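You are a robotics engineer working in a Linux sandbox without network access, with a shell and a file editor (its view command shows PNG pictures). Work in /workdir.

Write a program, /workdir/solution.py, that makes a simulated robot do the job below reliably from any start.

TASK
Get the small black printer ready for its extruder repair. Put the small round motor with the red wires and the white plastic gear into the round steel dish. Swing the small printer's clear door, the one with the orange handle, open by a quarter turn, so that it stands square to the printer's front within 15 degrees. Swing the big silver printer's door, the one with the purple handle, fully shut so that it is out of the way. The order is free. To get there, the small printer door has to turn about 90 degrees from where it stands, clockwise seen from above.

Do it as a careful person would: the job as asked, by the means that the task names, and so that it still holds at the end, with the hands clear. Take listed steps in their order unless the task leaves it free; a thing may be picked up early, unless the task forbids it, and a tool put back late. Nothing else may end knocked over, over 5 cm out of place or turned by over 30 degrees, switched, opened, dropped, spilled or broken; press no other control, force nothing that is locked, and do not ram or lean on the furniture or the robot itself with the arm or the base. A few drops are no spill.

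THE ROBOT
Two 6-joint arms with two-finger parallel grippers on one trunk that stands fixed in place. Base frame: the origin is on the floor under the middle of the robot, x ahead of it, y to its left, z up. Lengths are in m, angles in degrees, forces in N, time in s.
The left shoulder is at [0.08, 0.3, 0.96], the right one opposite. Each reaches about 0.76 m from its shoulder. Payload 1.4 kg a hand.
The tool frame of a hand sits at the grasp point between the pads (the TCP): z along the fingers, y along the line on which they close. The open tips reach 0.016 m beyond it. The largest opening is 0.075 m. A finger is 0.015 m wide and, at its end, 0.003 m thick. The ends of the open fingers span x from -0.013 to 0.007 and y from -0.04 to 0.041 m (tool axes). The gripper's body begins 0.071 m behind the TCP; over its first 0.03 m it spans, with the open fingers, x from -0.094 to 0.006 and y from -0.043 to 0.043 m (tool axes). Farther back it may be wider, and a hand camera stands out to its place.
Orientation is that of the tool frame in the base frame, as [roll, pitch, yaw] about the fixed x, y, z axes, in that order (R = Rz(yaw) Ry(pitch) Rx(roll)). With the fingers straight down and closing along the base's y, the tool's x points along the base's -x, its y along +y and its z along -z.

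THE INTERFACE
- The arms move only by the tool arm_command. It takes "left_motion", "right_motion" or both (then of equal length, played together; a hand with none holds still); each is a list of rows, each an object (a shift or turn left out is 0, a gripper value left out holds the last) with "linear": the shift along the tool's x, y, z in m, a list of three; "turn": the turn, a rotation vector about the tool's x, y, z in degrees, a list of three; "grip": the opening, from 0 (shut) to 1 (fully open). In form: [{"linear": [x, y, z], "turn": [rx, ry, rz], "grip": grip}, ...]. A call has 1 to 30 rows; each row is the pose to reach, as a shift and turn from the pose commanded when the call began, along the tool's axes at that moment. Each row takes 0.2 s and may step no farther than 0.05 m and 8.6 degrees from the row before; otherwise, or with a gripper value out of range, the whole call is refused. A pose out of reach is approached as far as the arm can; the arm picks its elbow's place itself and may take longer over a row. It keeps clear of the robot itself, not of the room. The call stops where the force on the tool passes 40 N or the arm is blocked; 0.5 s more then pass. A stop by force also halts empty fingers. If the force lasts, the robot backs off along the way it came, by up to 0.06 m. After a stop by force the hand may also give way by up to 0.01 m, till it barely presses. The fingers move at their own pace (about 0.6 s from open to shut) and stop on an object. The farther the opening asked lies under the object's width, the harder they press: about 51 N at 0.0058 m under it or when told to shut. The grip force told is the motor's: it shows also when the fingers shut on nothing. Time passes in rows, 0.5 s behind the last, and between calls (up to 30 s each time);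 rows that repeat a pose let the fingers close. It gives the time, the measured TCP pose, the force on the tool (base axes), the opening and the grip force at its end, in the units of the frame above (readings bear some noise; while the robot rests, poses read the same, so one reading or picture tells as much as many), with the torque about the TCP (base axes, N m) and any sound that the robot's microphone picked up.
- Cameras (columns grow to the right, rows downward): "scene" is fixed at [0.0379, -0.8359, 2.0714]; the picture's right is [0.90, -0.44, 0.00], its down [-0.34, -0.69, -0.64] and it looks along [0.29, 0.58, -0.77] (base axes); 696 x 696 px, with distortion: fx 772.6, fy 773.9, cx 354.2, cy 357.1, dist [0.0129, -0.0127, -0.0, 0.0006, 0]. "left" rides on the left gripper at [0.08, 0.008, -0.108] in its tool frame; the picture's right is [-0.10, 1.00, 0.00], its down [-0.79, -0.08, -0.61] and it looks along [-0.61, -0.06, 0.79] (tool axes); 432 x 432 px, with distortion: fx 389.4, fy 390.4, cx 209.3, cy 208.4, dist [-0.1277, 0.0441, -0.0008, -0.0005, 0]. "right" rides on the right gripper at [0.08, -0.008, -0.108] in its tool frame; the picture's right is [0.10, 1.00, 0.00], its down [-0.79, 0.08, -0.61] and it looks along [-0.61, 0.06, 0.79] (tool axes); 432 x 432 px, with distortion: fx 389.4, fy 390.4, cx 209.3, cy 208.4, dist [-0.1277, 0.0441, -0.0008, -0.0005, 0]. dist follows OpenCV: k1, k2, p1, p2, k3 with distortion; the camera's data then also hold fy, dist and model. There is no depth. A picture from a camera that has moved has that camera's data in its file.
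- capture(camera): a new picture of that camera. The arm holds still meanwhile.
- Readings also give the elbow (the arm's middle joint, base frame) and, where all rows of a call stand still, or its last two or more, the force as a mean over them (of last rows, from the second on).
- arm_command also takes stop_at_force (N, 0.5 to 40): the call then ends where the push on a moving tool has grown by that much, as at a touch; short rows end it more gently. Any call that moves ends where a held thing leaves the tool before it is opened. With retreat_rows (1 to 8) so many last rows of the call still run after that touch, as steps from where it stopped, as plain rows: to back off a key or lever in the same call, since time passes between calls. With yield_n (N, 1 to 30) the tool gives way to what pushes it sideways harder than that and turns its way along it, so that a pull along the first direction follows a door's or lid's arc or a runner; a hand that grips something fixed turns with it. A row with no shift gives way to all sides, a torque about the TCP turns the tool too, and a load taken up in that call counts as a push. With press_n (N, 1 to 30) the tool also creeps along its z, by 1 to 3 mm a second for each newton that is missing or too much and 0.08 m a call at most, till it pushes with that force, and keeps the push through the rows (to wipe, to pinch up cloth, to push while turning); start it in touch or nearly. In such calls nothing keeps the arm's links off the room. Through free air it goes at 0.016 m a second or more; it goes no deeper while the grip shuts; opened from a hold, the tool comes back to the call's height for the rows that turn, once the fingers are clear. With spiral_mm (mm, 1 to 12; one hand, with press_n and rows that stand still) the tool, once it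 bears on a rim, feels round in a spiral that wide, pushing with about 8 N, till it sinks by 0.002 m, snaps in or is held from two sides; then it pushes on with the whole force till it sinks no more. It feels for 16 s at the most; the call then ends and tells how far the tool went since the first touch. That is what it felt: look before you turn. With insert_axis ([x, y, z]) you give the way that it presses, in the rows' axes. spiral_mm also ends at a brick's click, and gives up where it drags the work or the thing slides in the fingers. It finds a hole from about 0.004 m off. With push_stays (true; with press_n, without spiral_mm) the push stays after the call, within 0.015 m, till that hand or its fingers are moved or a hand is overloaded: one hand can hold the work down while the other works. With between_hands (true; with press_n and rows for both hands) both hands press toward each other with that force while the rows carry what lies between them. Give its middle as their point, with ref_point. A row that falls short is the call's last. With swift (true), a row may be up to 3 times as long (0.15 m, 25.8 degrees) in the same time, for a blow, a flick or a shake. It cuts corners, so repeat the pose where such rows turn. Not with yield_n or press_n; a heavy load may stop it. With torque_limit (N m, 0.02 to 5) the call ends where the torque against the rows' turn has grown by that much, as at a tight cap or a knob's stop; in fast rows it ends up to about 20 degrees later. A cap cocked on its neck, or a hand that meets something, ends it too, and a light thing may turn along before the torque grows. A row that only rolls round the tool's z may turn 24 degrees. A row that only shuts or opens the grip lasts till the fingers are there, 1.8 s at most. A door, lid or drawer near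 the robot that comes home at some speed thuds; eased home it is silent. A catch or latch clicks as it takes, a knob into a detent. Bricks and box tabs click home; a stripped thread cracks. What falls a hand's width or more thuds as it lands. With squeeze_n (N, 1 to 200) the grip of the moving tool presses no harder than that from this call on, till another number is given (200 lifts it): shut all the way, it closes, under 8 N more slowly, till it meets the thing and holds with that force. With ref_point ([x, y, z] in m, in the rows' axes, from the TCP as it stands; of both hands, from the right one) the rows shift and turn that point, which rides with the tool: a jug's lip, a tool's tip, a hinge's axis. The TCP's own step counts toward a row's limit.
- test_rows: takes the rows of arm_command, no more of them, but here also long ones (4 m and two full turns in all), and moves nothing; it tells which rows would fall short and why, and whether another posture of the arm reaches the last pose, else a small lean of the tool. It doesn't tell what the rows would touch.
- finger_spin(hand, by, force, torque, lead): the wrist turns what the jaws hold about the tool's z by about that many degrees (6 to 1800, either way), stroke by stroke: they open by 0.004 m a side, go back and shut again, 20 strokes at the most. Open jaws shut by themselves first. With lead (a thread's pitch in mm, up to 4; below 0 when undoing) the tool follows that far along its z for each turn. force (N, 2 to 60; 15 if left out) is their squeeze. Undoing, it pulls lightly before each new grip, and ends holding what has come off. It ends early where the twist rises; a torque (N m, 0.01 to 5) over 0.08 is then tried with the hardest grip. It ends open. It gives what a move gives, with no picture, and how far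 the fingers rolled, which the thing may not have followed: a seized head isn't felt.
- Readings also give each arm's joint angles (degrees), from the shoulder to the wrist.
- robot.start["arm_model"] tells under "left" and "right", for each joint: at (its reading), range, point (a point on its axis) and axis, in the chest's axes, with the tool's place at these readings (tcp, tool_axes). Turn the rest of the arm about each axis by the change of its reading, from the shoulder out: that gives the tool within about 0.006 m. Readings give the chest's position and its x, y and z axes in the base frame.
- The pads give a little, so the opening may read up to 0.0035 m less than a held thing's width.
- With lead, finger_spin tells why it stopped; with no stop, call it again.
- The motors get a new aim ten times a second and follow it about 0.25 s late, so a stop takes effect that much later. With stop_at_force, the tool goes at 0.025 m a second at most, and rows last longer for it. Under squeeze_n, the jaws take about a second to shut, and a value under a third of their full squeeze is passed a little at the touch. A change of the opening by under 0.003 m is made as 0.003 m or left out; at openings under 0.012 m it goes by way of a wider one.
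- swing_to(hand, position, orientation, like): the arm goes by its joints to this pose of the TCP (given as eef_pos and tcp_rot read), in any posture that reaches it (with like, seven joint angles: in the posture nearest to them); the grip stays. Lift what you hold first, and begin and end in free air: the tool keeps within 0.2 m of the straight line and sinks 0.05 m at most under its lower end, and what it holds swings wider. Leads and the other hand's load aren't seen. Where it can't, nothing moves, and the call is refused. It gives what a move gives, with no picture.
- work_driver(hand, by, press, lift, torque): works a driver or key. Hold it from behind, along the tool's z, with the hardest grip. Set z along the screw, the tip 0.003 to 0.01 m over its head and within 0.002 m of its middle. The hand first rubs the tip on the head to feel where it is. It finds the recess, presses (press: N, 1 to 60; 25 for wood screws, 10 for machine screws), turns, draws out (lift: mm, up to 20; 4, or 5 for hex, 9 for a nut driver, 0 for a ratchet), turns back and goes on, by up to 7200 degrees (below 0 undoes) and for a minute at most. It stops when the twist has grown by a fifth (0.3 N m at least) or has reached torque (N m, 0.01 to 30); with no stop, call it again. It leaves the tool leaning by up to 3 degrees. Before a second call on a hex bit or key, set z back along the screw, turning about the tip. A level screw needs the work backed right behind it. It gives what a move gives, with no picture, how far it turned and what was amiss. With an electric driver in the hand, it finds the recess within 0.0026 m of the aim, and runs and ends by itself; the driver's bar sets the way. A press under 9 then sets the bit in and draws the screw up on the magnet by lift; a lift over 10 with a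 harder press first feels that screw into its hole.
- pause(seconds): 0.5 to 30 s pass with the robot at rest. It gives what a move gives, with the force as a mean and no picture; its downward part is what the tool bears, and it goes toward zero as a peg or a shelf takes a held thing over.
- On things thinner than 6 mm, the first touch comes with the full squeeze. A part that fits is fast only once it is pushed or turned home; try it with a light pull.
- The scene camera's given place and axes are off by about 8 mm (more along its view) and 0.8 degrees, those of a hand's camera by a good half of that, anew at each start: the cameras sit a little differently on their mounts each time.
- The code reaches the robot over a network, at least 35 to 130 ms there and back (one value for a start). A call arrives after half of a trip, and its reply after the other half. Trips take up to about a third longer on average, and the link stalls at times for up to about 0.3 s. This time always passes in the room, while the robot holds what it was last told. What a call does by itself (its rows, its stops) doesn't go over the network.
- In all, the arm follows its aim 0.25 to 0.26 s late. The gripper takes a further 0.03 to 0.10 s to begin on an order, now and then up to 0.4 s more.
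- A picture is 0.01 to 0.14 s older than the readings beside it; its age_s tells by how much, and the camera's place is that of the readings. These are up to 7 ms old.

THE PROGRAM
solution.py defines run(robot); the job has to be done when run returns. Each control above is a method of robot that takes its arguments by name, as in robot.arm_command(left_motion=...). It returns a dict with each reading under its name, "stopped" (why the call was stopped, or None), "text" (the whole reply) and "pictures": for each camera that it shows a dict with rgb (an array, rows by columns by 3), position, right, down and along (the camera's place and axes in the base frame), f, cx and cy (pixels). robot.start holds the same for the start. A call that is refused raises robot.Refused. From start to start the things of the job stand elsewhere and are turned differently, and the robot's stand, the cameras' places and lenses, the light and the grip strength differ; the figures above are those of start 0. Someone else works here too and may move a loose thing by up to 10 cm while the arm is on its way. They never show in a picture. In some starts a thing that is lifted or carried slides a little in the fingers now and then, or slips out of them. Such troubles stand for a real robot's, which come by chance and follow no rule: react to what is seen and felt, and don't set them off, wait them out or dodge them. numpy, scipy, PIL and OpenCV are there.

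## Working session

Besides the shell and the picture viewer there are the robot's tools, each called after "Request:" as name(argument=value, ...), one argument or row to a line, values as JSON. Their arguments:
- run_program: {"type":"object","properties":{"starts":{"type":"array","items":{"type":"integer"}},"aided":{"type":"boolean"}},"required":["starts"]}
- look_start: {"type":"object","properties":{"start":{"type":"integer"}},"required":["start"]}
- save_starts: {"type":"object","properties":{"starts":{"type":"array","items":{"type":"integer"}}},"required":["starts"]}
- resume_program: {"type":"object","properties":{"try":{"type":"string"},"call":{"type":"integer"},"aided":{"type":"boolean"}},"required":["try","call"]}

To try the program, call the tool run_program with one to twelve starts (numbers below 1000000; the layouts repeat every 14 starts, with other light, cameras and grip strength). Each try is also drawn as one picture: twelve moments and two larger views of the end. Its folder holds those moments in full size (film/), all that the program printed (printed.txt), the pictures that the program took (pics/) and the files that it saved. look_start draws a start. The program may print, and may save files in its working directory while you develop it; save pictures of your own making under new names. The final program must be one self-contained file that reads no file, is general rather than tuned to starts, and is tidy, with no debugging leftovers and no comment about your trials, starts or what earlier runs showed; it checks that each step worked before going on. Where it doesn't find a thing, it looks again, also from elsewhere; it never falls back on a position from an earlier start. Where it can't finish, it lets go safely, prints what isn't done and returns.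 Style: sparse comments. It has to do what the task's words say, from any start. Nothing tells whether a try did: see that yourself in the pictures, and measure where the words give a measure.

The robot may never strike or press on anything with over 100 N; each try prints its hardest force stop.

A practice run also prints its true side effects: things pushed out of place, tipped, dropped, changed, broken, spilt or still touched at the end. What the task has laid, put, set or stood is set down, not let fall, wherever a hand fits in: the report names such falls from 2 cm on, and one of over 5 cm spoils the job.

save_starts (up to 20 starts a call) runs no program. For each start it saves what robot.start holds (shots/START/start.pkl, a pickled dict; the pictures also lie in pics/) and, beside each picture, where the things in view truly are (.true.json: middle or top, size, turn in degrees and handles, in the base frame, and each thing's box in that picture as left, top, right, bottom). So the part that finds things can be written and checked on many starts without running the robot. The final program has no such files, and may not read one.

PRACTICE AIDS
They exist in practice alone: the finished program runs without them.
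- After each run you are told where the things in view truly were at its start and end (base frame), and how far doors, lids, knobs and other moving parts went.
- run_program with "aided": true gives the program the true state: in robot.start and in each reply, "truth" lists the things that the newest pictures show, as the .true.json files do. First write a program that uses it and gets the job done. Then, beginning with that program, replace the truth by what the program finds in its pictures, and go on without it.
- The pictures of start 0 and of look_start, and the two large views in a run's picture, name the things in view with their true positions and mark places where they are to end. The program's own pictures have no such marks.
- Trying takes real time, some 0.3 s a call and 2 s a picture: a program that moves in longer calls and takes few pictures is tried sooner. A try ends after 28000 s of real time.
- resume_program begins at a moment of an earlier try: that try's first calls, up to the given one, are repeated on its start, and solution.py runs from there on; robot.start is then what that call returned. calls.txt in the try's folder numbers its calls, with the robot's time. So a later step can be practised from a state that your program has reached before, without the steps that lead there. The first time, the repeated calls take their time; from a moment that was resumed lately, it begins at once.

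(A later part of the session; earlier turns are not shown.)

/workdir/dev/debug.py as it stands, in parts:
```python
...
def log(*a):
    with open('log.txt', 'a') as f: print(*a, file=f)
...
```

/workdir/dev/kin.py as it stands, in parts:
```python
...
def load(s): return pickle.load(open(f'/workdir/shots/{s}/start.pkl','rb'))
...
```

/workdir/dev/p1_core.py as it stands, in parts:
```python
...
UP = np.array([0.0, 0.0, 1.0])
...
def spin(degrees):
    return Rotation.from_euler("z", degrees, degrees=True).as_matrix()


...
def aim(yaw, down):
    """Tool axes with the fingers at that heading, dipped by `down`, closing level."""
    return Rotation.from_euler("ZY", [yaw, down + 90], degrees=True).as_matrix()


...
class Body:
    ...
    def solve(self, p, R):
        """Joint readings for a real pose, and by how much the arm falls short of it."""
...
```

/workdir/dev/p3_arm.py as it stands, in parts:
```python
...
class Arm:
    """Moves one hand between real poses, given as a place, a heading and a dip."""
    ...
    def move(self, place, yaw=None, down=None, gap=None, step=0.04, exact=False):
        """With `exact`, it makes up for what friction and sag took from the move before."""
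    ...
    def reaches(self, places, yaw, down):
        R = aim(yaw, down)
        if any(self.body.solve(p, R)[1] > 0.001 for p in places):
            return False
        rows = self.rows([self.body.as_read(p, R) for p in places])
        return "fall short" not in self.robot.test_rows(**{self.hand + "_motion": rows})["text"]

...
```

```bash
cd /workdir; cat dev/p3_arm.py dev/p4_bench.py dev/p5_doors.py
```

```text
class Setback(Exception):
    """A step did not go as planned."""


class Arm:
    """Moves one hand between real poses, given as a place, a heading and a dip."""

    def __init__(self, robot, hand):
        self.robot, self.hand, self.body = robot, hand, Body(robot.start, hand)
        self.now = Reading(robot.start, hand)
        self.sent = self.now.p, self.now.R
        self.yaw, self.down = heading(-self.now.R[:, 0]), 90
        self.lag, self.text = np.zeros(3), ""

    @property
    def place(self):
        return self.body.real(self.now)[0]

    def rows(self, poses):
        p0, R0 = self.sent
        return [{"linear": (R0.T @ (p - p0)).tolist(),
                 "turn": Rotation.from_matrix(R0.T @ R).as_rotvec(degrees=True).tolist()} for p, R in poses]

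    def play(self, poses, gap=None, **options):
        for first in range(0, len(poses), 30):
            part = poses[first:first + 30]
            rows = [row if gap is None else dict(row, grip=min(1.0, gap / FULL_GAP)) for row in self.rows(part)]
            reply = self.robot.arm_command(**{self.hand + "_motion": rows}, **options)
            self.now, self.text, self.sent = Reading(reply, self.hand), reply["text"], part[-1]
            if reply["stopped"]:
                self.sent, self.lag = (self.now.p, self.now.R), np.zeros(3)
                raise Setback(f"the {self.hand} arm was stopped: {reply['stopped']}")

    def move(self, place, yaw=None, down=None, gap=None, step=0.04, exact=False):
        """With `exact`, it makes up for what friction and sag took from the move before."""
        yaw, down = self.yaw if yaw is None else yaw, self.down if down is None else down
        place, trim = np.array(place, float), self.lag * exact
        if abs(yaw - self.yaw) > 120:
            self.move((self.place + place) / 2, (self.yaw + yaw) / 2, (self.down + down) / 2, gap, step)
        (p0, R0), (p1, R1) = self.sent, self.body.as_read(place, aim(yaw, down))
        shift, twist = p1 + trim - p0, Rotation.from_matrix(R0.T @ R1).as_rotvec(degrees=True)
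        count = int(max(np.linalg.norm(shift) / step, np.linalg.norm(twist) / 7)) + 1
        self.yaw, self.down = yaw, down
        self.play([(p0 + shift * k, R0 @ turn(twist * k)) for k in np.arange(1, count + 1) / count], gap)
        self.lag = np.clip(place + trim - self.place, -0.012, 0.012)
        return np.linalg.norm(place - self.place)

    def reaches(self, places, yaw, down):
        R = aim(yaw, down)
        if any(self.body.solve(p, R)[1] > 0.001 for p in places):
            return False
        rows = self.rows([self.body.as_read(p, R) for p in places])
        return "fall short" not in self.robot.test_rows(**{self.hand + "_motion": rows})["text"]

    def grip(self, gap, **options):
        self.play([self.sent] * 2, gap, **options)
        return self.now.gap

    def look(self):
        return View(self.robot.capture(camera=self.hand)["pictures"][self.hand], self.now, self.body)


Sighting = namedtuple("Sighting", "place yaw score")
# A thing is sought as a patch of some colour, size and height; its shape's origin lies `rise` over the bench.
Thing = namedtuple("Thing", "name shape colour size height rise spread sure")
# How to pinch a part: the tool's heading against the part's, its width, the tips' height, the squeeze, its outline.
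Pinch = namedtuple("Pinch", "turn width tips squeeze outline")
Hold = namedtuple("Hold", "offset turn gap origin")

THE_DISH = Thing("dish", DISH, "light", 0.055, 0.02, 0, 0.04, 0.36)
THE_STICK = Thing("glue stick", STICK, "blue", 0.016, 0.075, 0, 0.028, 0.55)
THE_MOTOR = Thing("motor", MOTOR, "red", 0.035, 0, 0, 0.032, 0.42)
THE_GEAR = Thing("gear", GEAR, "light", 0.012, 0.01, 0.0117, 0.016, 0.7)
PINCHES = {
    "motor": Pinch(20, 0.0365, 0.004, 30, np.vstack([MOTOR.points, circle(0.0185)])),
    "gear": Pinch(0, 0.024, 0.003, 15, GEAR.points),
}
SURVEY = [((0.26, 0.42, 0.98), 30, 100), ((0.26, 0.38, 0.98), -20, 100), ((0.26, 0.30, 0.98), 40, 100),
          ((0.30, 0.22, 0.94), -40, 90), ((0.38, 0.14, 0.98), -5, 90), ((0.38, 0.18, 0.94), -60, 90)]
WIDER = [((0.34, 0.10, 0.94), -35, 90), ((0.36, 0.30, 0.98), 0, 90), ((0.26, 0.26, 0.94), 30, 110),
         ((0.26, 0.38, 0.98), 60, 100), ((0.26, 0.46, 0.94), 0, 110), ((0.36, 0.42, 0.96), 20, 90)]
TRAVEL = 0.15


def hand_points(gap):
    """Points on the fingers, the gripper's body and the camera, in the tool frame."""
    finger = np.vstack([resample(FINGER_FACE, 0.005), resample(FINGER_BACK, 0.005),
                        resample(FINGER_FACE[2:] + [[0, 0.003, 0], [0, 0.012, 0]], 0.005)]) + [0, gap / 2, 0]
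    body = np.mgrid[-94:7:10, -50:51:10, -66:-65].reshape(3, -1).T / 1000
    camera = np.mgrid[20:101:10, -25:26:10, -90:-89].reshape(3, -1).T / 1000
    return np.vstack([finger, finger * [1, -1, 1], body, camera])


def clearance(points, posts):
    """Least distance of the points from upright cylinders, each given as its top's middle and its radius."""
    gaps = [np.maximum(np.linalg.norm((points - top)[..., :2], axis=-1) - radius, points[..., 2] - top[2])
            for top, radius in posts]
    return np.min([np.ones(points.shape[:-1])] + gaps, axis=(0, -1))


def level_distance(a, b):
    return np.linalg.norm((a - b)[:2])


class Bench:
    """Finds the loose parts and moves them into the dish."""

    def __init__(self, arm):
        self.arm, self.known, self.level = arm, {}, None

    def survey(self):
        views = []
        for poses in (SURVEY, WIDER):
            views += [self.view_from(pose) for pose in poses]
            heights = self.arm.body.calibrate(views)[:, 2]
            heights = heights[(heights > 0.5) & (heights < 0.88)]
            log('calib', self.arm.body.offsets, self.arm.body.mount * 1000, len(heights))
            if len(heights) >= 40:
                break
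        else:
            raise Setback("the bench shows too little to measure it")
        self.level = heights[np.argmax((np.abs(heights[:, None] - heights) < 0.006).sum(axis=1))]
        dishes = [d for d in (self.search(THE_DISH, view, 0.03) for view in views) if d]
        log('level', self.level, [(d.place * 1000, round(d.score, 2)) for d in dishes])
        if dishes:
            self.level = np.median([d.place[2] for d in dishes])
        for thing in (THE_DISH, THE_STICK, THE_MOTOR, THE_GEAR):
            found = [s for s in (self.search(thing, view) for view in views) if s]
            self.known[thing.name] = max(found, key=lambda s: s.score, default=None)
            log(thing.name, [(s.place * 1000, round(s.yaw), round(s.score, 2)) for s in found])

    def view_from(self, pose):
        self.arm.move(*pose, gap=FULL_GAP)
        return self.arm.look()

    def search(self, thing, view, slack=0.004):
        """The best match anywhere in the picture and within the arm's working range."""
        spots = [p for p in blobs(view, thing.colour, thing.size, self.level + thing.height, int(0.25 / thing.size))
                 if 0.1 < level_distance(p, self.arm.body.points[0]) < 0.6]
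        rough = [rough_fit(thing.shape, view, np.r_[p[:2], self.level + thing.rise], thing.spread) for p in spots]
        rough.sort(key=lambda fit: -fit[2])
        found = [self.confirm(thing, view, place, yaw, slack) for place, yaw, _ in rough[:3]]
        return max(filter(None, found), key=lambda s: s.score, default=None)

    def confirm(self, thing, view, place, yaw, slack):
        seen = Sighting(*fine_fit(thing.shape, [view], place, yaw, slack))
        if thing is THE_GEAR:
            face = np.vstack([circle(r, count=10) for r in (0.002, 0.005, 0.008)])[:, ::-1] @ spin(seen.yaw).T
            shades = sample(evidence(view, "light", 0.5), view.project(seen.place + face))
            if unit(seen.place - view.c) @ spin(seen.yaw)[:, 0] > 0.2 and shades.min() < 0.78 * shades.max():
                return None
        return seen if seen.score > thing.sure else None

    def recheck(self, thing, view, near, slack=0.004, reach=0.024):
        place = np.r_[near[:2], self.level + thing.rise]
        seen = self.confirm(thing, view, *rough_fit(thing.shape, view, place, reach)[:2], slack)
        log('recheck', thing.name, seen and (seen.place * 1000, round(seen.yaw), round(seen.score, 2)))
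        return seen

    def find(self, thing):
        """Where the thing was last seen, or else the result of looking round for it."""
        if not self.known.get(thing.name):
            self.rise()
            here = self.arm.place
            for pose in sorted(SURVEY + WIDER, key=lambda p: level_distance(p[0] + spin(p[1]) @ [0.08, 0, 0], here)):
                self.known[thing.name] = self.search(thing, self.view_from(pose))
                log('find', thing.name, self.known[thing.name])
                if self.known[thing.name]:
                    break
            else:
                raise Setback(f"the {thing.name} is not to be seen")
        return self.known[thing.name]

    def over(self, place, height):
        return np.r_[place[:2], self.level + height]

    def rise(self):
        if self.arm.place[2] < self.level + TRAVEL - 0.02:
            self.arm.move(self.over(self.arm.place, TRAVEL))

    def posts(self, *names):
        sizes = {"dish": (RIM_HEIGHT, RIM_RADIUS + 0.002), "glue stick": (0.098, 0.014), "motor": (0.022, 0.024)}
        return [(self.known[n].place + UP * sizes[n][0], sizes[n][1]) for n in names if self.known.get(n)]

    def grasp_pose(self, part, seen):
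        """Heading and dip of the tool that pinch the part squarely and keep clear of its neighbours."""
        pinch, arm = PINCHES[part.name], self.arm
        bearing = arm.body.bearing(seen.place)
        hand = hand_points(pinch.width + 0.02) - [0, 0, TIP]
        posts = self.posts(*(n for n in ("dish", "glue stick", "motor") if n != part.name))
        choices = []
        for flip in (0, 180):
            for skew in (0, -10, 10, -20, 20, -30, 30):
                for down in (90, 105, 120):
                    swing = wrap(seen.yaw + pinch.turn + flip + skew - bearing)
                    room = clearance(hand @ aim(bearing + swing, down).T + self.over(seen.place, pinch.tips), posts)
                    cost = (skew / 15) ** 2 + (down - 90) / 8 + (swing / 100) ** 2 + max(0, 0.015 - room) / 0.002
                    if abs(swing) < 115:
                        choices.append((cost, bearing + swing, down))
        for cost, yaw, down in sorted(choices):
            target = self.pinch_place(part, seen, yaw, down)
            if arm.reaches([self.over(target, TRAVEL), self.over(target, 0.09), target], yaw, down):
                log('grasp', part.name, round(cost, 1), round(yaw), down)
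                return yaw, down
        raise Setback(f"the {part.name} is out of reach")

    def pinch_place(self, part, seen, yaw, down):
        pads = aim(yaw, down) @ [-0.002, 0, TIP - 0.006]
        return self.over(seen.place, PINCHES[part.name].tips + 0.006 + 0.002 * (down > 90)) - pads

    def pick(self, part):
        arm, pinch = self.arm, PINCHES[part.name]
        seen = self.find(part)
        yaw, down = self.grasp_pose(part, seen)
        self.rise()
        arm.move(self.over(self.pinch_place(part, seen, yaw, down), TRAVEL), yaw, down, pinch.width + 0.02)
        for height in (0.07, 0.03):
            arm.move(self.pinch_place(part, seen, yaw, down) + UP * height, step=0.025, exact=height < 0.05)
            view = arm.look()
            now = self.recheck(part, view, seen.place, 0.008 if part is THE_MOTOR else 0.002)
            self.known[part.name] = now or self.search(part, view)
            if not now or level_distance(now.place, seen.place) > 0.02 or abs(wrap(now.yaw - seen.yaw)) > 15:
                raise Setback(f"the {part.name} is not where it was")
            if part is THE_MOTOR:
                self.level += 0.5 * (now.place[2] - 0.001 - self.level)
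            seen = now
        target = self.pinch_place(part, seen, yaw, down)
        arm.move(target + UP * 0.012, step=0.012, exact=True)
        if arm.move(target, step=0.012, exact=True) > 0.003:
            arm.move(target, exact=True)
        log('miss', (arm.place - target) * 1000)
        self.known[part.name] = None
        gap = arm.grip(0, squeeze_n=pinch.squeeze)
        if not pinch.width - 0.008 < gap < pinch.width + 0.006:
            arm.grip(pinch.width + 0.02)
            raise Setback(f"the fingers missed the {part.name}")
        R = aim(yaw, down)
        return Hold((seen.place - arm.place) @ R * [1, 0, 1], seen.yaw - yaw, gap, arm.place)

    def set_down_poses(self, part, hold, yaws):
        """Tool places and headings that lay the part on the dish's floor, the roomiest first."""
        dish, motor = self.known["dish"].place, part is THE_GEAR and self.known.get("motor")
        spots = np.mgrid[-36:37:3, -36:37:3, 0:1].reshape(3, -1).T / 1000 + dish + UP * (FLOOR_HEIGHT + part.rise)
        posts = self.posts("glue stick", *(["motor"] if motor else []))
        wires = [(p, 0.003) for p in np.vstack(WIRES) @ spin(motor.yaw).T + motor.place + UP * 0.01] if motor else []
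        choices = []
        for yaw in yaws:
            R = aim(yaw, self.arm.down)
            outline = PINCHES[part.name].outline @ spin(yaw + hold.turn).T
            points = np.vstack([outline, (hand_points(hold.gap + 0.012) - hold.offset) @ R.T]) + spots[:, None]
            height = points[..., 2] - dish[2]
            wall = np.interp(height, [FLOOR_HEIGHT, RIM_HEIGHT], [FLOOR_RADIUS, RIM_RADIUS - 0.002])
            inside = np.maximum(wall - np.linalg.norm((points - dish)[..., :2], axis=-1), height - RIM_HEIGHT)
            room = np.minimum(inside.min(axis=1), clearance(points, posts))
            merit = room + 0.3 * np.minimum(clearance(outline + spots[:, None], wires), 0.003)
            merit -= 0.00002 * abs(yaw - self.arm.yaw)
            best = merit.argmax()
            choices.append((merit[best], yaw, spots[best] - R @ hold.offset))
        log('spots', [(round(c[0] * 1000), round(c[1])) for c in choices])
        return [(place, yaw) for _, yaw, place in sorted(choices, key=lambda c: -c[0])]

    def carry(self, part, hold, place, yaw):
        arm = self.arm
        height = hold.origin[2] - self.level + RIM_HEIGHT + 0.011
        way = np.linspace(self.over(arm.place, height), self.over(place, height), 12)
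        hand = hand_points(hold.gap)
        swept = np.array([hand @ aim(y, arm.down).T + p for p, y in zip(way, np.linspace(arm.yaw, yaw, 12))])
        if clearance(swept, self.posts("glue stick")).min() < 0.008:
            height = TRAVEL
        if arm.place[2] < self.level + height - 0.015:
            arm.move(self.over(arm.place, height), step=0.015, exact=False)
            if arm.place[2] < self.level + height - 0.003:
                arm.move(self.over(arm.place, height), exact=True)
            self.check_hold(part, hold)
        arm.move(self.over(place, height), yaw, step=0.025, exact=True)
        self.check_hold(part, hold)

    def check_hold(self, part, hold):
        if self.arm.now.gap < 0.002:
            raise Setback(f"the {part.name} slipped out")

    def put(self, part, hold):
        arm = self.arm
        for _ in range(4):
            dish = self.known["dish"]
            bearing = arm.body.bearing(dish.place)
            yaws = [y for y in arm.yaw + np.arange(-180, 181, 20) if abs(y - bearing) < 105]
            for place, yaw in self.set_down_poses(part, hold, yaws):
                if arm.reaches([place + UP * 0.035, place], yaw, arm.down):
                    break
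            else:
                raise Setback("the dish is out of reach")
            self.carry(part, hold, place, yaw)
            view = arm.look()
            self.track_dish(view)
            if level_distance(self.known["dish"].place, dish.place) < 0.015:
                break
        else:
            raise Setback("the dish does not stay in place")
        target = self.set_down_poses(part, hold, [yaw])[0][0]
        arm.move(target + UP * 0.024, step=0.012, exact=True)
        arm.move(target + UP * 0.01, step=0.012, exact=True)
        arm.move(target, step=0.012, exact=True)
        log('miss', (arm.place - target) * 1000)
        self.check_hold(part, hold)
        place = arm.place + aim(yaw, arm.down) @ hold.offset
        arm.grip(arm.now.gap + 0.012)
        self.known[part.name] = Sighting(place, yaw + hold.turn, 0)
        arm.move(arm.place + UP * 0.04, step=0.015)

    def track_dish(self, view):
        before = self.known["dish"]
        seen = self.recheck(THE_DISH, view, before.place, 0.008) or self.recheck(THE_DISH, view, before.place, reach=0.12)
        if not seen:
            raise Setback("the dish is not where it was")
        self.known["dish"] = seen


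# hinge: its place from the handle's bar, in the handle's axes; slant: the tool's heading against the door, at most.
Door = namedtuple("Door", "name shape colour facings hinge slant opening looks")

SMALL_DOOR = Door("small printer's door", handle_shape("orange", 0.088, 0.027, 0.013, 0.005), "orange",
                  (-165, -135, -105), np.array([-0.025, -0.213, 0]), -10, 0.03,
                  [((0.42, 0.26, 1.02), 5, 45), ((0.48, 0.18, 0.98), 15, 30), ((0.45, 0.35, 1.05), -8, 40),
                   ((0.40, 0.20, 1.00), -10, 35), ((0.40, 0.30, 1.00), 25, 35)])
BIG_DOOR = Door("big printer's door", handle_shape("purple", 0.11, 0.03, 0.013, 0.0058), "purple",
                (-135, -100, -65, -30), np.array([-0.062, 0.318, 0]), -45, 0.038,
                [((0.30, -0.33, 0.98), 10, 50), ((0.28, -0.42, 1.08), 10, 50), ((0.28, -0.52, 1.00), 15, 42),
                 ((0.26, -0.62, 1.04), 18, 40), ((0.26, -0.55, 1.00), -10, 40), ((0.30, -0.25, 1.00), 20, 40)])


def search_handle(door, view):
    """Tries the handle's bar on every pixel of its colour, at a range of distances."""
    coloured = (evidence(view, door.colour, 1) * view.clear)[::3, ::3] > 0.7
    uv = np.argwhere(coloured)[:, ::-1] * 3
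    if not len(uv):
        return None
    rays = view.sight(uv[::len(uv) // 1000 + 1]) @ view.R.T
    rough = []
    for far in np.geomspace(0.16, 0.65, 22):
        middle = view.c + far * view.R[:, 2]
        for yaw in door.facings:
            scores = door.shape.score(view, middle, yaw, 0.004, view.c + far * rays - middle)
            rough.append((scores.max(), view.c + far * rays[scores.argmax()], yaw))
    rough.sort(key=lambda fit: -fit[0])
    found = [Sighting(*fine_fit(door.shape, [view], place, yaw, 0.05)) for _, place, yaw in rough[:4]]
    best = max(found, key=lambda s: s.score)
    return best if best.score > 0.62 else None


def refit_handle(door, view, near):
    ray = unit(near.place - view.c)
    side = unit(np.cross(ray, UP))
    shifts = np.mgrid[-30:31:3, -30:31:3, -20:21:10].reshape(3, -1).T / 1000 @ [side, np.cross(ray, side), ray]
    place = near.place + shifts[door.shape.score(view, near.place, near.yaw, 0.003, shifts).argmax()]
    seen = Sighting(*fine_fit(door.shape, [view], place, near.yaw, 0.03))
    return seen if seen.score > 0.5 else None
```

```bash
cd /workdir; cat dev/mk.sh dev/debug.py dev/off.py dev/show.sh dev/t6.py dev/t3.py; ls runs shots | head -60
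```

```text
#!/bin/sh
# mk.sh final | mk.sh debug | mk.sh <test file>
cd /workdir
case $1 in
final) cat dev/p[0-9]_*.py | grep -v '^ *log(' > solution.py;;
debug) cat dev/p[0-9]_*.py dev/debug.py > solution.py;;
*) cat dev/p[0-9]_*.py $1 dev/debug.py > solution.py;;
esac
python3 -m py_compile solution.py


import pickle as _pk, time as _time
np.set_printoptions(precision=1, suppress=True, linewidth=200)
def log(*a):
    with open('log.txt', 'a') as f: print(*a, file=f)
class Spy:
    def __init__(s, robot):
        s.r = robot; s.start = robot.start; s.Refused = robot.Refused; s.n = 0; s.last = robot.start; s.calls = 0; s.truth = {t['name']: t for t in robot.start.get('truth', [])}
    def __getattr__(s, k):
        s.calls += 1
        return getattr(s.r, k)
    def capture(s, camera):
        s.calls += 1
        c = s.r.capture(camera=camera); c['read'] = s.last
        s.truth.update({t['name']: t for t in c.get('truth', [])})
        _pk.dump(c, open(f'cap_{s.n:03d}.pkl', 'wb')); log(f'   [{s.calls}] cap {s.n} {camera}'); s.n += 1
        return c
    def arm_command(s, **k):
        s.calls += 1
        s.last = s.r.arm_command(**k); return s.last
_play = Arm.play
def _logged(self, poses, grip=None, **o):
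    try: _play(self, poses, grip, **o)
    finally: _note(self, poses)
def _note(self, poses):
    r = self.robot.last
    extra = [l for l in r['text'].split('\n') if l and not l.startswith(('left', 'right', 'chest', 't:'))]
    log(f"   [{self.robot.calls}] {self.hand[0]} t{r['t']:.1f} n{len(poses)} at", self.place * 1000, 'lag', (self.now.p - poses[-1][0]) * 1000, Rotation.from_matrix(self.now.R @ poses[-1][1].T).as_rotvec(degrees=True), f'yaw {self.yaw:.0f} dn {self.down:.0f} F', self.now.force, f'gap {self.now.gap*1000:.1f}', r['stopped'] or '', *extra)
Arm.play = _logged
_run = run
def run(robot):
    t0 = _time.time()
    _run(Spy(robot)); log('real time', round(_time.time() - t0))
import glob,pickle,sys,os,time
for f in sorted(glob.glob('/workdir/dev/p[0-9]_*.py')): exec(compile(open(f).read(),f,'exec'))
np.set_printoptions(precision=1,suppress=True,linewidth=190)
from PIL import Image
def loadviews(d,hand):
    st=pickle.load(open('/workdir/shots/0/start.pkl','rb'))
    B=Body(st,hand); V=[]
    for f in sorted(glob.glob(d+'/cap_[0-9]*.pkl')):
        c=pickle.load(open(f,'rb'))
        if hand in c['pictures']:
            v=View(c['pictures'][hand],Reading(c['read'],hand),B); v.truth={t['name']:t for t in c.get('truth',[])}; v.name=f; V.append(v)
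    return B,V
def truth(d):
    import json
    s=int(d.split('start')[1].split('_')[0])%14
    return {t['name']:t for t in json.load(open(f'/workdir/shots/{s}/pics/000_scene.true.json'))['things']}
def calibrated(d,hand,n):
    key=f'/workdir/tmp/cal_{d.replace("/","_")}_{hand}_{n}.pkl'; B,V=loadviews(d,hand)
    if os.path.exists(key): B.offsets,B.mount=pickle.load(open(key,'rb'))
    else: B.calibrate(V[:n]); pickle.dump((B.offsets,B.mount),open(key,'wb'))
    for v in V: v.place()
    return B,V
def crop(v,sh,p,y,half,size=200,txt=''):
    u=v.project(p); s=half*v.f/np.linalg.norm(v.c-p); k=size/2/s
    M=np.array([[k,0,size/2-u[0]*k],[0,k,size/2-u[1]*k]])
    a=cv2.warpAffine(v.rgb,M,(size,size),flags=cv2.INTER_CUBIC).clip(0,255).astype(np.uint8)
    if sh is not None:
        for q in v.project(sh.flanks(v,p,y,0)[0]): cv2.circle(a,tuple(np.round(M@np.r_[q,1]).astype(int)),0,(0,255,0),-1)
    cv2.putText(a,txt,(2,12),0,0.45,(255,255,0)); return a
def sheet(ims,cols,out='/workdir/tmp/a.png'):
    ims=ims+[0*ims[0]]*(-len(ims)%cols); Image.fromarray(np.vstack([np.hstack(ims[i:i+cols]) for i in range(0,len(ims),cols)])).save(out)
#!/bin/sh
# compact log: show.sh rundir [from] [to]
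sed -e 's/array(//g; s/np.float64//g; s/  */ /g' /workdir/runs/$1/log.txt | sed -n "${2:-1},${3:-\$}p" | cut -c1-${W:-200}

def run(robot):
    L=Arm(robot,'left'); b=Bench(L); b.survey()
    for part in (THE_MOTOR,THE_GEAR):
        for k in range(3):
            try:
                b.put(part,b.pick(part)); break
            except Setback as e:
                log('SETBACK',e); L.grip(0.06); b.rise()
        b.rise(); L.look()
        d=b.known['dish'].place
        L.move(b.over(d,0.11)+spin(L.body.bearing(d))@[-0.02,0,0],L.body.bearing(d),90,0.075); L.look()
        log({k:(t['centre'],t['yaw'],t['tilt']) for k,t in robot.truth.items() if k in('white gear','small round motor','steel parts dish')})
        b.rise()
def run(robot):
    T={t['name']:t for t in robot.start['truth']}
    L=Arm(robot,'left'); R=Arm(robot,'right')
    k=[0]
    def see(A,p,Q,**kw):
        r=A.go(p,Q,**kw); c=robot.capture(camera=A.hand); c['read']=r
        pickle.dump(c,open(f'cap_{k[0]:02d}.pkl','wb')); k[0]+=1
    def note(r,name):
        log('    ',[l for l in r['text'].split('\n') if not l.startswith(('left','right','chest','t:'))],[t['now'] for t in r.get('truth',[]) if t['name']==name])
    h=np.array(T['small printer door']['handles'][0]); pv=np.array(T['small printer door']['pivot']); pv[2]=h[2]
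    L.go([0.38,0.3,0.98],aim(0,70))
    see(L,[0.42,0.26,1.02],aim(5,40))
    see(L,[0.45,0.33,1.03],aim(-5,35))
    see(L,[0.50,0.20,1.0],aim(15,30))
    see(L,h+[-0.2,0.03,-0.01],aim(0,20))
    Q=aim(-6,-5)
    see(L,h-0.12*Q[:,2]+[0,0,-0.03],Q,grip=0.55)
    see(L,h-0.05*Q[:,2],Q)
    see(L,h,Q,step=0.015)
    see(L,L.p,Q,grip=0)
    for a0 in range(0,90,15):
        r=L.path([(pv+Rz(-a)@(h-pv),aim(-6-a*0.5,-5+a/18)) for a in np.linspace(a0+3,a0+15,5)]); note(r,'small printer door')
    see(L,L.p,L.R,grip=0.55)
    see(L,L.p-0.08*L.R[:,2],L.R)
    see(L,[0.33,0.33,1.02],aim(-15,35),grip=1)
    h=np.array(T['big printer door']['handles'][0]); pv=np.array(T['big printer door']['pivot']); pv[2]=h[2]
    R.go([0.32,-0.3,0.95],aim(0,70))
    see(R,[0.30,-0.36,1.0],aim(5,50))
    see(R,[0.28,-0.48,1.02],aim(10,45))
    see(R,[0.26,-0.60,1.03],aim(12,40))
    Q=aim(28,0)
    see(R,h-0.2*Q[:,2],aim(25,25))
    see(R,h-0.1*Q[:,2]+[0,0,-0.03],Q,grip=0.6)
    see(R,h,Q,step=0.015)
    see(R,R.p,Q,grip=0)
    for a0,a1 in [(0,15),(15,30),(30,45),(45,60),(60,66),(66,68),(68,70),(70,72)]:
        r=R.path([(pv+Rz(-a)@(h-pv),aim(28-a*0.4,0)) for a in np.linspace(a0,a1,6)[1:]]); note(r,'big printer door')
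    see(R,R.p,R.R,grip=0.6)
    see(R,R.p-0.08*R.R[:,2],R.R)
    see(R,[0.33,-0.25,1.02],aim(15,45),grip=1)
runs:
002_start0
003_start0
003_start11
004_start0
005_start11
005_start12
005_start7
005_start9
006_start10
006_start4
007_start10
007_start8

shots:
0
1
10
11
12
13
14
15
16
17
18
19
2
3
4
5
6
7
8
9
```

View /workdir/start0/pics/000_scene.png

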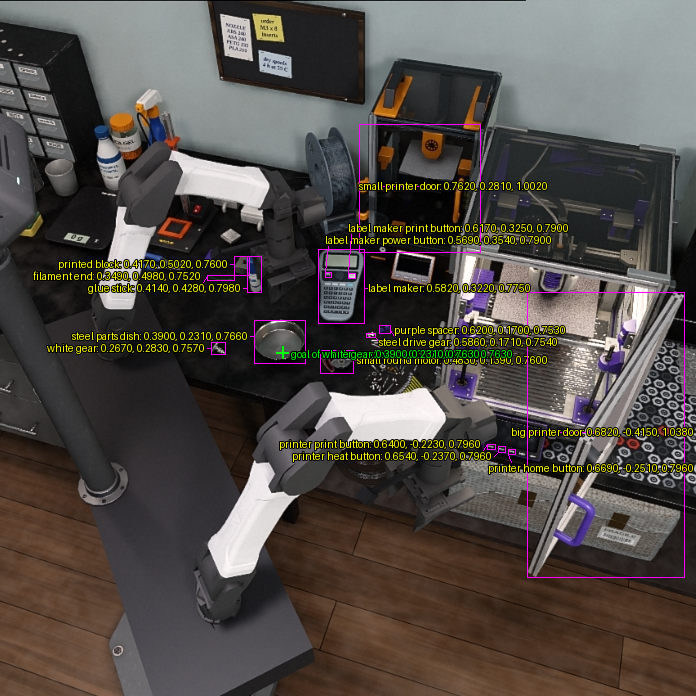

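```bash
cd /workdir; ls runs/004_start0 runs/004_start0/film; cut -c1-230 runs/004_start0/log.txt | head -80; python3 - <<'E'
import json
for s in range(14):
    T={t['name']:t for t in json.load(open(f'/workdir/shots/{s}/pics/000_scene.true.json'))['things']}
    for n in('small printer door','big printer door'):
        t=T.get(n)
        print(s,{k:v for k,v in t.items() if k not in('box',)} if s==0 else (t and (t['pivot'],t['handles'],t['now'])))
E
```

```text
runs/004_start0:
calls.txt
cap_00.pkl
cap_01.pkl
cap_02.pkl
cap_03.pkl
cap_04.pkl
cap_05.pkl
cap_06.pkl
cap_07.pkl
cap_08.pkl
cap_09.pkl
cap_10.pkl
cap_11.pkl
cap_12.pkl
cap_13.pkl
cap_14.pkl
cap_15.pkl
cap_16.pkl
cap_17.pkl
cap_18.pkl
cap_19.pkl
cap_20.pkl
film
film.png
log.txt
pics
printed.txt
solution.py

runs/004_start0/film:
00_0s.png
01_5s.png
02_11s.png
03_17s.png
04_22s.png
05_28s.png
06_28s.png
07_34s.png
08_39s.png
09_45s.png
10_51s.png
11_54s.png
left t 1.2 n 3 to [0.38 0.3  0.98] err [-0.5 -2.   0.5] rot [-0.3  0.2 -0.5] F [ 2.1 -0.1 -0.6] gap 0.075 q [  0.2   1.6   0.  102.8  55.8  89.7  -0.2] None
left t 2.8 n 5 to [0.42 0.26 1.02] err [ 0.2  2.4 -2.2] rot [0.3 0.2 0.3] F [2.6 1.7 2.4] gap 0.075 q [ 10.2 -13.4   0.  119.2  25.5 101.9   9.9] None
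left t 3.9 n 2 to [0.45 0.33 1.03] err [-6.5 -1.4 -3.2] rot [0.  0.3 0.6] F [-5.  -2.5 -2.8] gap 0.075 q [ -7.7 -12.2   0.  119.5  18.6  80.2  -7.1] None
left t 5.4 n 4 to [0.5 0.2 1. ] err [1.9 3.1 6.1] rot [-0.  -0.2 -0.9] F [-7.6  4.3 -2. ] gap 0.075 q [ 21.4   4.4   0.  111.7   9.  120.2  19.6] None
left t 6.7 n 3 to [0.603 0.231 1.003] err [-1.7 -1.5  1.3] rot [ 0.  -0.3  0.6] F [-4.2  1.4  0.2] gap 0.075 q [ 10.2  17.4   0.  106.  -13.4 100.2   3.7] None
left t 8.1 n 4 to [0.6841 0.2135 0.9725] err [ 2.0885 -2.4957  1.0587] rot [-0.4  0.2 -0.2] F [-7.4  1.2  3.5] gap 0.0409 q [  8.7  41.5   0.  101.8 -58.1  92.6   0.2] None
left t 9.2 n 2 to [0.7535 0.2062 1.0086] err [ 1.2369 -0.1065  4.8578] rot [-0. -1.  0.] F [-10.5   1.8   0.4] gap 0.0409 q [  8.3  50.6   0.   75.4 -42.   92.3  -0.3] None
left t 10.8 n 4 to [0.803 0.201 1.013] err [0.9 1.  1.3] rot [ 0.1 -0.3  0.1] F [-16.8   2.   -0.4] gap 0.0409 q [  8.   64.3   0.   48.4 -27.9  92.   -0.3] None
left t 11.7 n 1 to [0.8039 0.202  1.0143] err [0.3 3.2 0.6] rot [-0.6 -0.2  0.5] F [-9.1  2.2  0.2] gap 0.0099 q [  7.7  64.2   0.   48.2 -27.8  92.2   0.4] None
left t 13.4 n 5 to [0.755  0.1723 1.013 ] err [4.5135 4.0985 2.5   ] rot [-0.8 -0.4  0.1] F [ 9.3 -1.2  1.6] gap 0.0099 q [  8.9  52.4   0.   70.3 -37.5  85.5   1. ] None
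     [] [13.8]
left t 15.0 n 5 to [0.7012 0.157  1.013 ] err [0.4186 1.4923 1.2   ] rot [-0.3  0.4  0.3] F [ 5.6 -0.2  2.3] gap 0.0099 q [  9.6  40.8   0.   90.  -43.9  78.9   1. ] None
     [] [29.9]
left t 16.6 n 5 to [0.6453 0.1562 1.013 ] err [2.1487 0.8391 1.3   ] rot [-0.1  0.3  0.9] F [8.9 1.  0.4] gap 0.0097 q [  8.4  31.4   0.  105.2 -49.1  70.9   1.1] None
     [] [44.3]
left t 18.2 n 5 to [0.591  0.1698 1.013 ] err [1.2923 0.4814 0.6   ] rot [-0.   0.4  0.1] F [7.6 0.2 0.2] gap 0.0097 q [  4.5  22.9   0.  117.9 -52.3  58.6   1. ] None
     [] [59.4]
left t 19.8 n 5 to [0.5421 0.1971 1.013 ] err [ 0.7526 -0.1503  0.3   ] rot [ 0.2  0.4 -0.2] F [7.  0.5 1.4] gap 0.0097 q [ -1.9  16.    0.  126.8 -53.3  44.4   0.5] None
     [] [74.2]
left t 21.4 n 5 to [0.502 0.236 1.013] err [ 0.6 -0.5 -0.2] rot [ 0.5  0.4 -0. ] F [6.4 0.8 1.9] gap 0.0099 q [-10.8  11.7   0.  130.8 -51.1  28.2  -1.3] None
     [] [88.9]
left t 22.4 n 1 to [0.5026 0.2355 1.0128] err [-6.  -1.4 -7.5] rot [ 1.1 -0.1 -1.2] F [ 1.4  0.6 -0.4] gap 0.0416 q [-10.8  11.5   0.  131.8 -50.1  27.   -3.7] None
left t 23.4 n 2 to [0.4476 0.2973 1.0074] err [ 1.9275  0.5182 -1.1877] rot [ 0.1 -0.  -0.2] F [ 4.9  1.7 -1.2] gap 0.0416 q [-24.    5.8   0.  137.2 -46.5  13.7  -7.2] None
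left t 25.5 n 7 to [0.33 0.33 1.02] err [-1.6  2.  -0.4] rot [ 0.1 -0.1 -0.5] F [-0.7  1.8 -1.8] gap 0.0747 q [-20.9 -35.8   0.  133.8  32.9  60.9 -23. ] None
right t 26.8 n 3 to [ 0.32 -0.3   0.95] err [0.3 0.1 1.9] rot [-0.2  0.4  0.2] F [ 1.5 -0.5  1.1] gap 0.075 q [  0.1 -10.9   0.  120.6  50.7  90.1  -0.2] None
right t 28.0 n 3 to [ 0.3  -0.36  1.  ] err [-0.5  1.8 -2.4] rot [ 0.2  0.2 -0.2] F [ 2.3 -1.5  2.9] gap 0.075 q [-21.2 -30.9   0.  128.7  45.5  73.6 -20.4] None
right t 29.5 n 4 to [ 0.28 -0.48  1.02] err [-1.1 -2.1  0.6] rot [-0.6 -0.1 -0.4] F [-1.1  4.8 -3.9] gap 0.075 q [-55.6 -14.    0.  112.9  58.   50.2 -57.1] None
right t 30.8 n 3 to [ 0.26 -0.6   1.03] err [ 0.1  4.  -3.3] rot [ 0.4 -0.   0.2] F [-0.7  6.  -2.4] gap 0.075 q [-72.   11.9   0.   86.7  74.9  40.3 -81. ] None
right t 32.3 n 4 to [ 0.3894 -0.6139  1.043 ] err [-2.1105 -2.2057  5.4   ] rot [-0.4 -0.2  0.1] F [-2.7  8.5 -3. ] gap 0.075 q [-60.8  33.8   0.   58.2  78.9  25.3 -80.4] None
right t 33.8 n 4 to [ 0.4777 -0.5669  1.013 ] err [ 1.7948 -1.0528  3.2   ] rot [ 0.1 -0.6 -0.2] F [-2.   1.6  2.2] gap 0.0451 q [-51.8  30.1   0.  105.8 -49.1  10.4   3. ] None
right t 35.8 n 7 to [ 0.566 -0.52   1.043] err [-0.8  0.8  0.2] rot [-0.  -0.   0.4] F [-6.2  3.7  1.3] gap 0.0451 q [-39.7  32.    0.   94.4 -36.6  21.9   0.2] None
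right t 37.2 n 1 to [ 0.5652 -0.5192  1.0432] err [ 1.7 -2.3  0.4] rot [-2.  -1.2  0.1] F [-0.7  0.3  0.1] gap 0.0103 q [-39.7  32.    0.   94.3 -36.6  22.3  -2. ] None
right t 38.9 n 5 to [ 0.5255 -0.4457  1.043 ] err [  6.107  -14.5188   3.1   ] rot [-1.4 -1.1 -3.1] F [ 6.  -4.9  0.2] gap 0.0103 q [-34.2  14.8   0.  119.4 -45.1  36.8  -1. ] None
     [] [58.8]
right t 40.5 n 5 to [ 0.5056 -0.3634  1.043 ] err [-0.5013 -1.5891  5.2   ] rot [-0.6  0.3 -0.6] F [11.7 -1.8  0. ] gap 0.0101 q [-20.8  -1.2   0.  135.9 -44.1  53.8  -0.9] None
     [] [41.0]
right t 42.1 n 5 to [ 0.5077 -0.2788  1.043 ] err [-2.5806 -9.5046  7.7   ] rot [ 1.3  0.2 -2.2] F [13.9 -3.  -2.2] gap 0.0103 q [ -2.4  -6.7   0.  140.9 -44.2  79.8   1.3] None
     [] [27.9]
right t 43.7 n 5 to [ 0.5316 -0.1976  1.043 ] err [-10.1891 -13.2987   6.6   ] rot [ 3.1 -0.2 -3.5] F [ 9.6 -9.5 -0.3] gap 0.0103 q [ 16.1  -0.4   0.  135.7 -45.6 105.6   3. ] None
     [] [14.4]
right t 45.3 n 5 to [ 0.5469 -0.1673  1.043 ] err [-7.0478  1.9378  5.8   ] rot [ 3.1 -0.8 -0.1] F [ 4.5 -9.1  0.2] gap 0.0106 q [ 22.2   6.5   0.  129.1 -46.6 110.7   2.8] None
     [] [5.8]
right t 46.9 n 5 to [ 0.5528 -0.1576  1.043 ] err [-2.761   9.2277  5.3   ] rot [ 2.9 -1.   1.3] F [ 0.4 -9.3 -0.7] gap 0.0106 q [ 23.9   9.8   0.  125.7 -46.7 111.7   2.5] None
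     [] [2.2]
right t 48.5 n 5 to [ 0.5589 -0.1481  1.043 ] err [-1.6094  9.1264  4.5   ] rot [ 2.7 -0.8  0.9] F [-1.8 -7.3  0.2] gap 0.0106 q [ 25.3  12.2   0.  122.7 -45.9 114.4   2.3] None
     ['heard: click'] [-0.0]
right t 50.1 n 5 to [ 0.5654 -0.1388  1.043 ] err [-7.0858 -0.8546  2.8   ] rot [ 2.2 -0.3 -0.5] F [-14.2 -12.    2. ] gap 0.0108 q [ 26.1  12.8   0.  121.7 -44.7 117.4   2.1] None
     [] [-0.0]
right t 51.1 n 1 to [ 0.5583 -0.1397  1.0458] err [-0.8 -2.8 -1.3] rot [-9.9  0.6  0.4] F [-12.5  -9.7   3.1] gap 0.0442 q [ 26.6  13.    0.  121.3 -44.2 117.5  -7.6] None
right t 52.2 n 2 to [ 0.4775 -0.1412  1.0447] err [  2.3896  21.3283 -19.7245] rot [-1.4  3.7  6.5] F [5.3 1.9 0. ] gap 0.0449 q [ 33.6   0.9   0.  136.1 -42.6 117.9  -6.9] None
right t 54.1 n 6 to [ 0.33 -0.25  1.02] err [-3.3 -0.5 -4.3] rot [0.5 0.6 0.5] F [-2.1  2.5 -3.9] gap 0.0747 q [  7.7 -30.7   0.  127.4  39.2  84.   -5.2] None
0 {'name': 'small printer door', 'centre': [0.762, 0.281, 1.002], 'handles': [[0.803, 0.201, 1.013]], 'moves': 'turns', 'axis': [0.0, 0.0, -1.0], 'pivot': [0.67, 0.369, 0.988], 'now': 0.0, 'shut_open': [0.0, 115.0]}
0 {'name': 'big printer door', 'centre': [0.682, -0.415, 1.038], 'handles': [[0.566, -0.52, 1.043]], 'moves': 'turns', 'axis': [0.0, 0.0, 1.0], 'pivot': [0.828, -0.329, 1.038], 'now': 70.0, 'shut_open': [0.0, 160.0]}
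1 ([0.67, 0.369, 0.988], [[0.803, 0.201, 1.013]], 0.0)
1 ([0.828, -0.329, 1.038], [[0.566, -0.52, 1.043]], 70.0)
2 ([0.634, 0.404, 0.988], [[0.768, 0.237, 1.013]], 0.0)
2 ([0.793, -0.293, 1.038], [[0.53, -0.484, 1.043]], 70.0)
3 ([0.67, 0.298, 0.988], [[0.803, 0.13, 1.013]], 0.0)
3 ([0.828, -0.399, 1.038], [[0.566, -0.59, 1.043]], 70.0)
4 ([0.67, 0.369, 0.988], [[0.803, 0.201, 1.013]], 0.0)
4 ([0.828, -0.329, 1.038], [[0.566, -0.52, 1.043]], 70.0)
5 ([0.67, 0.298, 0.988], [[0.803, 0.13, 1.013]], 0.0)
5 ([0.828, -0.399, 1.038], [[0.566, -0.59, 1.043]], 70.0)
6 ([0.67, 0.44, 0.988], [[0.803, 0.272, 1.013]], 0.0)
6 ([0.828, -0.258, 1.038], [[0.566, -0.449, 1.043]], 70.0)
7 ([0.67, 0.298, 0.988], [[0.803, 0.13, 1.013]], 0.0)
7 ([0.828, -0.399, 1.038], [[0.566, -0.59, 1.043]], 70.0)
8 ([0.67, 0.369, 0.988], [[0.803, 0.201, 1.013]], 0.0)
8 ([0.828, -0.329, 1.038], [[0.566, -0.52, 1.043]], 70.0)
9 ([0.599, 0.369, 0.988], [[0.732, 0.201, 1.013]], 0.0)
9 ([0.757, -0.329, 1.038], [[0.495, -0.52, 1.043]], 70.0)
10 ([0.67, 0.369, 0.988], [[0.803, 0.201, 1.013]], 0.0)
10 ([0.828, -0.329, 1.038], [[0.566, -0.52, 1.043]], 70.0)
11 ([0.67, 0.369, 0.988], [[0.803, 0.201, 1.013]], 0.0)
11 ([0.828, -0.329, 1.038], [[0.566, -0.52, 1.043]], 70.0)
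12 ([0.67, 0.44, 0.988], [[0.803, 0.272, 1.013]], 0.0)
12 ([0.828, -0.258, 1.038], [[0.566, -0.449, 1.043]], 70.0)
13 ([0.67, 0.298, 0.988], [[0.803, 0.13, 1.013]], 0.0)
13 ([0.828, -0.399, 1.038], [[0.566, -0.59, 1.043]], 70.0)
```

```bash
cd /workdir; cat > dev/t7.py <<'E'


def run(robot):
    R=Arm(robot,'right'); L=Arm(robot,'left')
    L.move((0.33,0.33,1.0),0,70)
    R.move((0.32,-0.3,0.97),0,60)
    log(R.body.limits)
    for name,pv in [('0',(.828,-.329)),('9',(.757,-.329)),('2',(.793,-.293)),('6',(.828,-.258)),('3',(.828,-.399))]:
        pv=np.r_[pv,1.043]; h=pv+spin(-135)@[0.062,-0.318,0]; h0=pv+spin(-65)@[0.062,-0.318,0]
        log('layout',name,h*1000,h0*1000)
        for down in (0,10,20):
            out=[]
            for yaw in (-20,-10,0,10,20):
                z=aim(yaw,down)[:,2]
                out.append(''.join(str(int(R.reaches([p],yaw,down))) for p in (h,h-0.04*z,h-0.07*z,h-0.11*z-0.05*UP)))
            o2=[]
            for yaw in (20,25,30,35,40):
                z=aim(yaw,down)[:,2]
                o2.append(''.join(str(int(R.body.solve(p,aim(yaw,down))[1]<0.001)) for p in (h0,h0-0.05*z,h0-0.11*z-0.05*UP)))
            log(' down',down,out,o2)
E
dev/mk.sh dev/t7.py
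```

```text
(no output)
```

Request:
run_program(
  starts=[0],
  aided=true,
)

```text
start 0: the program ran to its end; ended at 35 s after 302 calls; force stops 0; side effects: none; picture: runs/008_start0/film.png
truly, at the start (base frame, m): small round motor middle [0.483, 0.139, 0.76], turned -37.0 degrees; steel parts dish middle [0.39, 0.231, 0.766], turned 140.0 degrees; white gear middle [0.267, 0.283, 0.757], turned -53.0 degrees; small printer door middle [0.762, 0.281, 1.002], turned to 0.0 degrees (shut 0.0, open 115.0); big printer door middle [0.682, -0.415, 1.038], turned to 70.0 degrees (shut 0.0, open 160.0); glue stick middle [0.414, 0.428, 0.798], turned -45.0 degrees; label maker power button middle [0.569, 0.354, 0.79], slid to -0.0 (shut 0.0, open 0.002); label maker middle [0.582, 0.322, 0.775], turned -31.0 degrees; printed block middle [0.417, 0.502, 0.76], turned -45.0 degrees; label maker print button middle [0.617, 0.325, 0.79], slid to -0.0 (shut 0.0, open 0.002); filament end middle [0.349, 0.498, 0.752], turned -37.0 degrees; steel drive gear middle [0.586, 0.171, 0.754], turned -15.0 degrees; printer print button middle [0.64, -0.223, 0.796], slid to -0.0 (shut 0.0, open 0.002); printer heat button middle [0.654, -0.237, 0.796], slid to -0.0 (shut 0.0, open 0.002); purple spacer middle [0.62, 0.17, 0.753], turned -3.0 degrees; printer home button middle [0.669, -0.251, 0.796], slid to -0.0 (shut 0.0, open 0.002)
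truly, at the end (base frame, m): small round motor middle [0.483, 0.139, 0.76], turned -37.0 degrees; steel parts dish middle [0.39, 0.231, 0.766], turned 140.0 degrees; white gear middle [0.267, 0.283, 0.757], turned -53.0 degrees; small printer door middle [0.762, 0.281, 1.002], turned to 0.0 degrees (shut 0.0, open 115.0); big printer door middle [0.682, -0.415, 1.038], turned to 70.0 degrees (shut 0.0, open 160.0); glue stick middle [0.414, 0.428, 0.798], turned -45.0 degrees; filament end middle [0.349, 0.498, 0.752], turned -37.0 degrees; printed block middle [0.417, 0.502, 0.76], turned -45.0 degrees; label maker power button middle [0.569, 0.354, 0.79], slid to -0.0 (shut 0.0, open 0.002); printed block middle [0.361, 0.559, 0.76], turned -45.0 degrees; label maker middle [0.582, 0.322, 0.775], turned -31.0 degrees; label maker print button middle [0.617, 0.325, 0.79], slid to -0.0 (shut 0.0, open 0.002); printer print button middle [0.64, -0.223, 0.796], slid to -0.0 (shut 0.0, open 0.002); printer heat button middle [0.654, -0.237, 0.796], slid to -0.0 (shut 0.0, open 0.002); press handle middle [0.312, 0.708, 0.954], slid to -0.0 (shut 0.0, open 0.058); threaded rod middle [0.643, -0.102, 0.95], turned to -0.0 degrees (shut 0.0, open 360.0)
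truly, parts that move: small printer door turns from 0 (shut) to 115 (open) degrees: 0 at the start, 0 to 0 on the way, 0 at the end; big printer door turns from 0 (shut) to 160 (open) degrees: 70 at the start, 70 to 70 on the way, 70 at the end; label maker power button slides from 0 (shut) to 2 (open) mm: -0 at the start, -0 to -0 on the way, -0 at the end; label maker print button slides from 0 (shut) to 2 (open) mm: -0 at the start, -0 to -0 on the way, -0 at the end; printer print button slides from 0 (shut) to 2 (open) mm: -0 at the start, -0 to -0 on the way, -0 at the end; printer heat button slides from 0 (shut) to 2 (open) mm: -0 at the start, -0 to -0 on the way, -0 at the end; printer home button slides from 0 (shut) to 2 (open) mm: -0 at the start, -0 to -0 on the way, -0 at the end; printer bed button slides from 0 (shut) to 2 (open) mm: -0 at the start, -0 to -0 on the way, -0 at the end
```

```bash
cd /workdir; dev/show.sh 008_start0
```

```text
 [1] l t1.4 n4 at [ 333.3 329.3 1000.9] lag [ 3.3 -0.7 0.9] [ 0.3 -0.2 0.3] yaw 0 dn 70 F [ 4.3 -0.9 1.4] gap 75.0 
 [2] r t3.1 n5 at [ 319.4 -299.4 969.7] lag [-0.6 0.6 -0.3] [-0.1 0.6 0.1] yaw 0 dn 60 F [ 3.8 -1. 2.8] gap 75.0 
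[[-148. -88. 2. -88. 2. -118.]
 [ 173. 118. 175. 88. 178. 118.]]
layout 0 [ 559.3 -148. 1043. ] [ 566. -519.6 1043. ]
 down 0 ['1111', '1111', '1111', '1111', '1111'] ['111', '111', '111', '110', '100']
 down 10 ['1111', '1111', '1111', '1111', '1111'] ['111', '111', '111', '111', '110']
 down 20 ['1111', '1111', '1111', '1111', '1111'] ['111', '111', '111', '111', '100']
layout 9 [ 488.3 -148. 1043. ] [ 495. -519.6 1043. ]
 down 0 ['1111', '1111', '1111', '1111', '1111'] ['111', '111', '110', '100', '000']
 down 10 ['1111', '1111', '1111', '1111', '1111'] ['111', '111', '111', '110', '100']
 down 20 ['1111', '1111', '1111', '1111', '1111'] ['111', '111', '111', '110', '100']
layout 2 [ 524.3 -112. 1043. ] [ 531. -483.6 1043. ]
 down 0 ['1111', '1111', '1111', '1111', '1111'] ['111', '111', '111', '110', '100']
 down 10 ['1111', '1111', '1111', '1111', '1111'] ['111', '111', '111', '111', '110']
 down 20 ['1111', '1111', '1111', '1111', '1111'] ['111', '111', '111', '111', '111']
layout 6 [ 559.3 -77. 1043. ] [ 566. -448.6 1043. ]
 down 0 ['1111', '1111', '1111', '1111', '1111'] ['111', '111', '111', '111', '110']
 down 10 ['1111', '1111', '1111', '1111', '1111'] ['111', '111', '111', '111', '111']
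 down 20 ['1111', '1111', '1111', '1111', '1111'] ['111', '111', '111', '111', '111']
layout 3 [ 559.3 -218. 1043. ] [ 566. -589.6 1043. ]
 down 0 ['1111', '1111', '1111', '1111', '1111'] ['111', '111', '110', '100', '100']
 down 10 ['1111', '1111', '1111', '1111', '1111'] ['111', '111', '111', '100', '000']
 down 20 ['1111', '1111', '1111', '1111', '1111'] ['111', '111', '000', '000', '000']
real time 40
```

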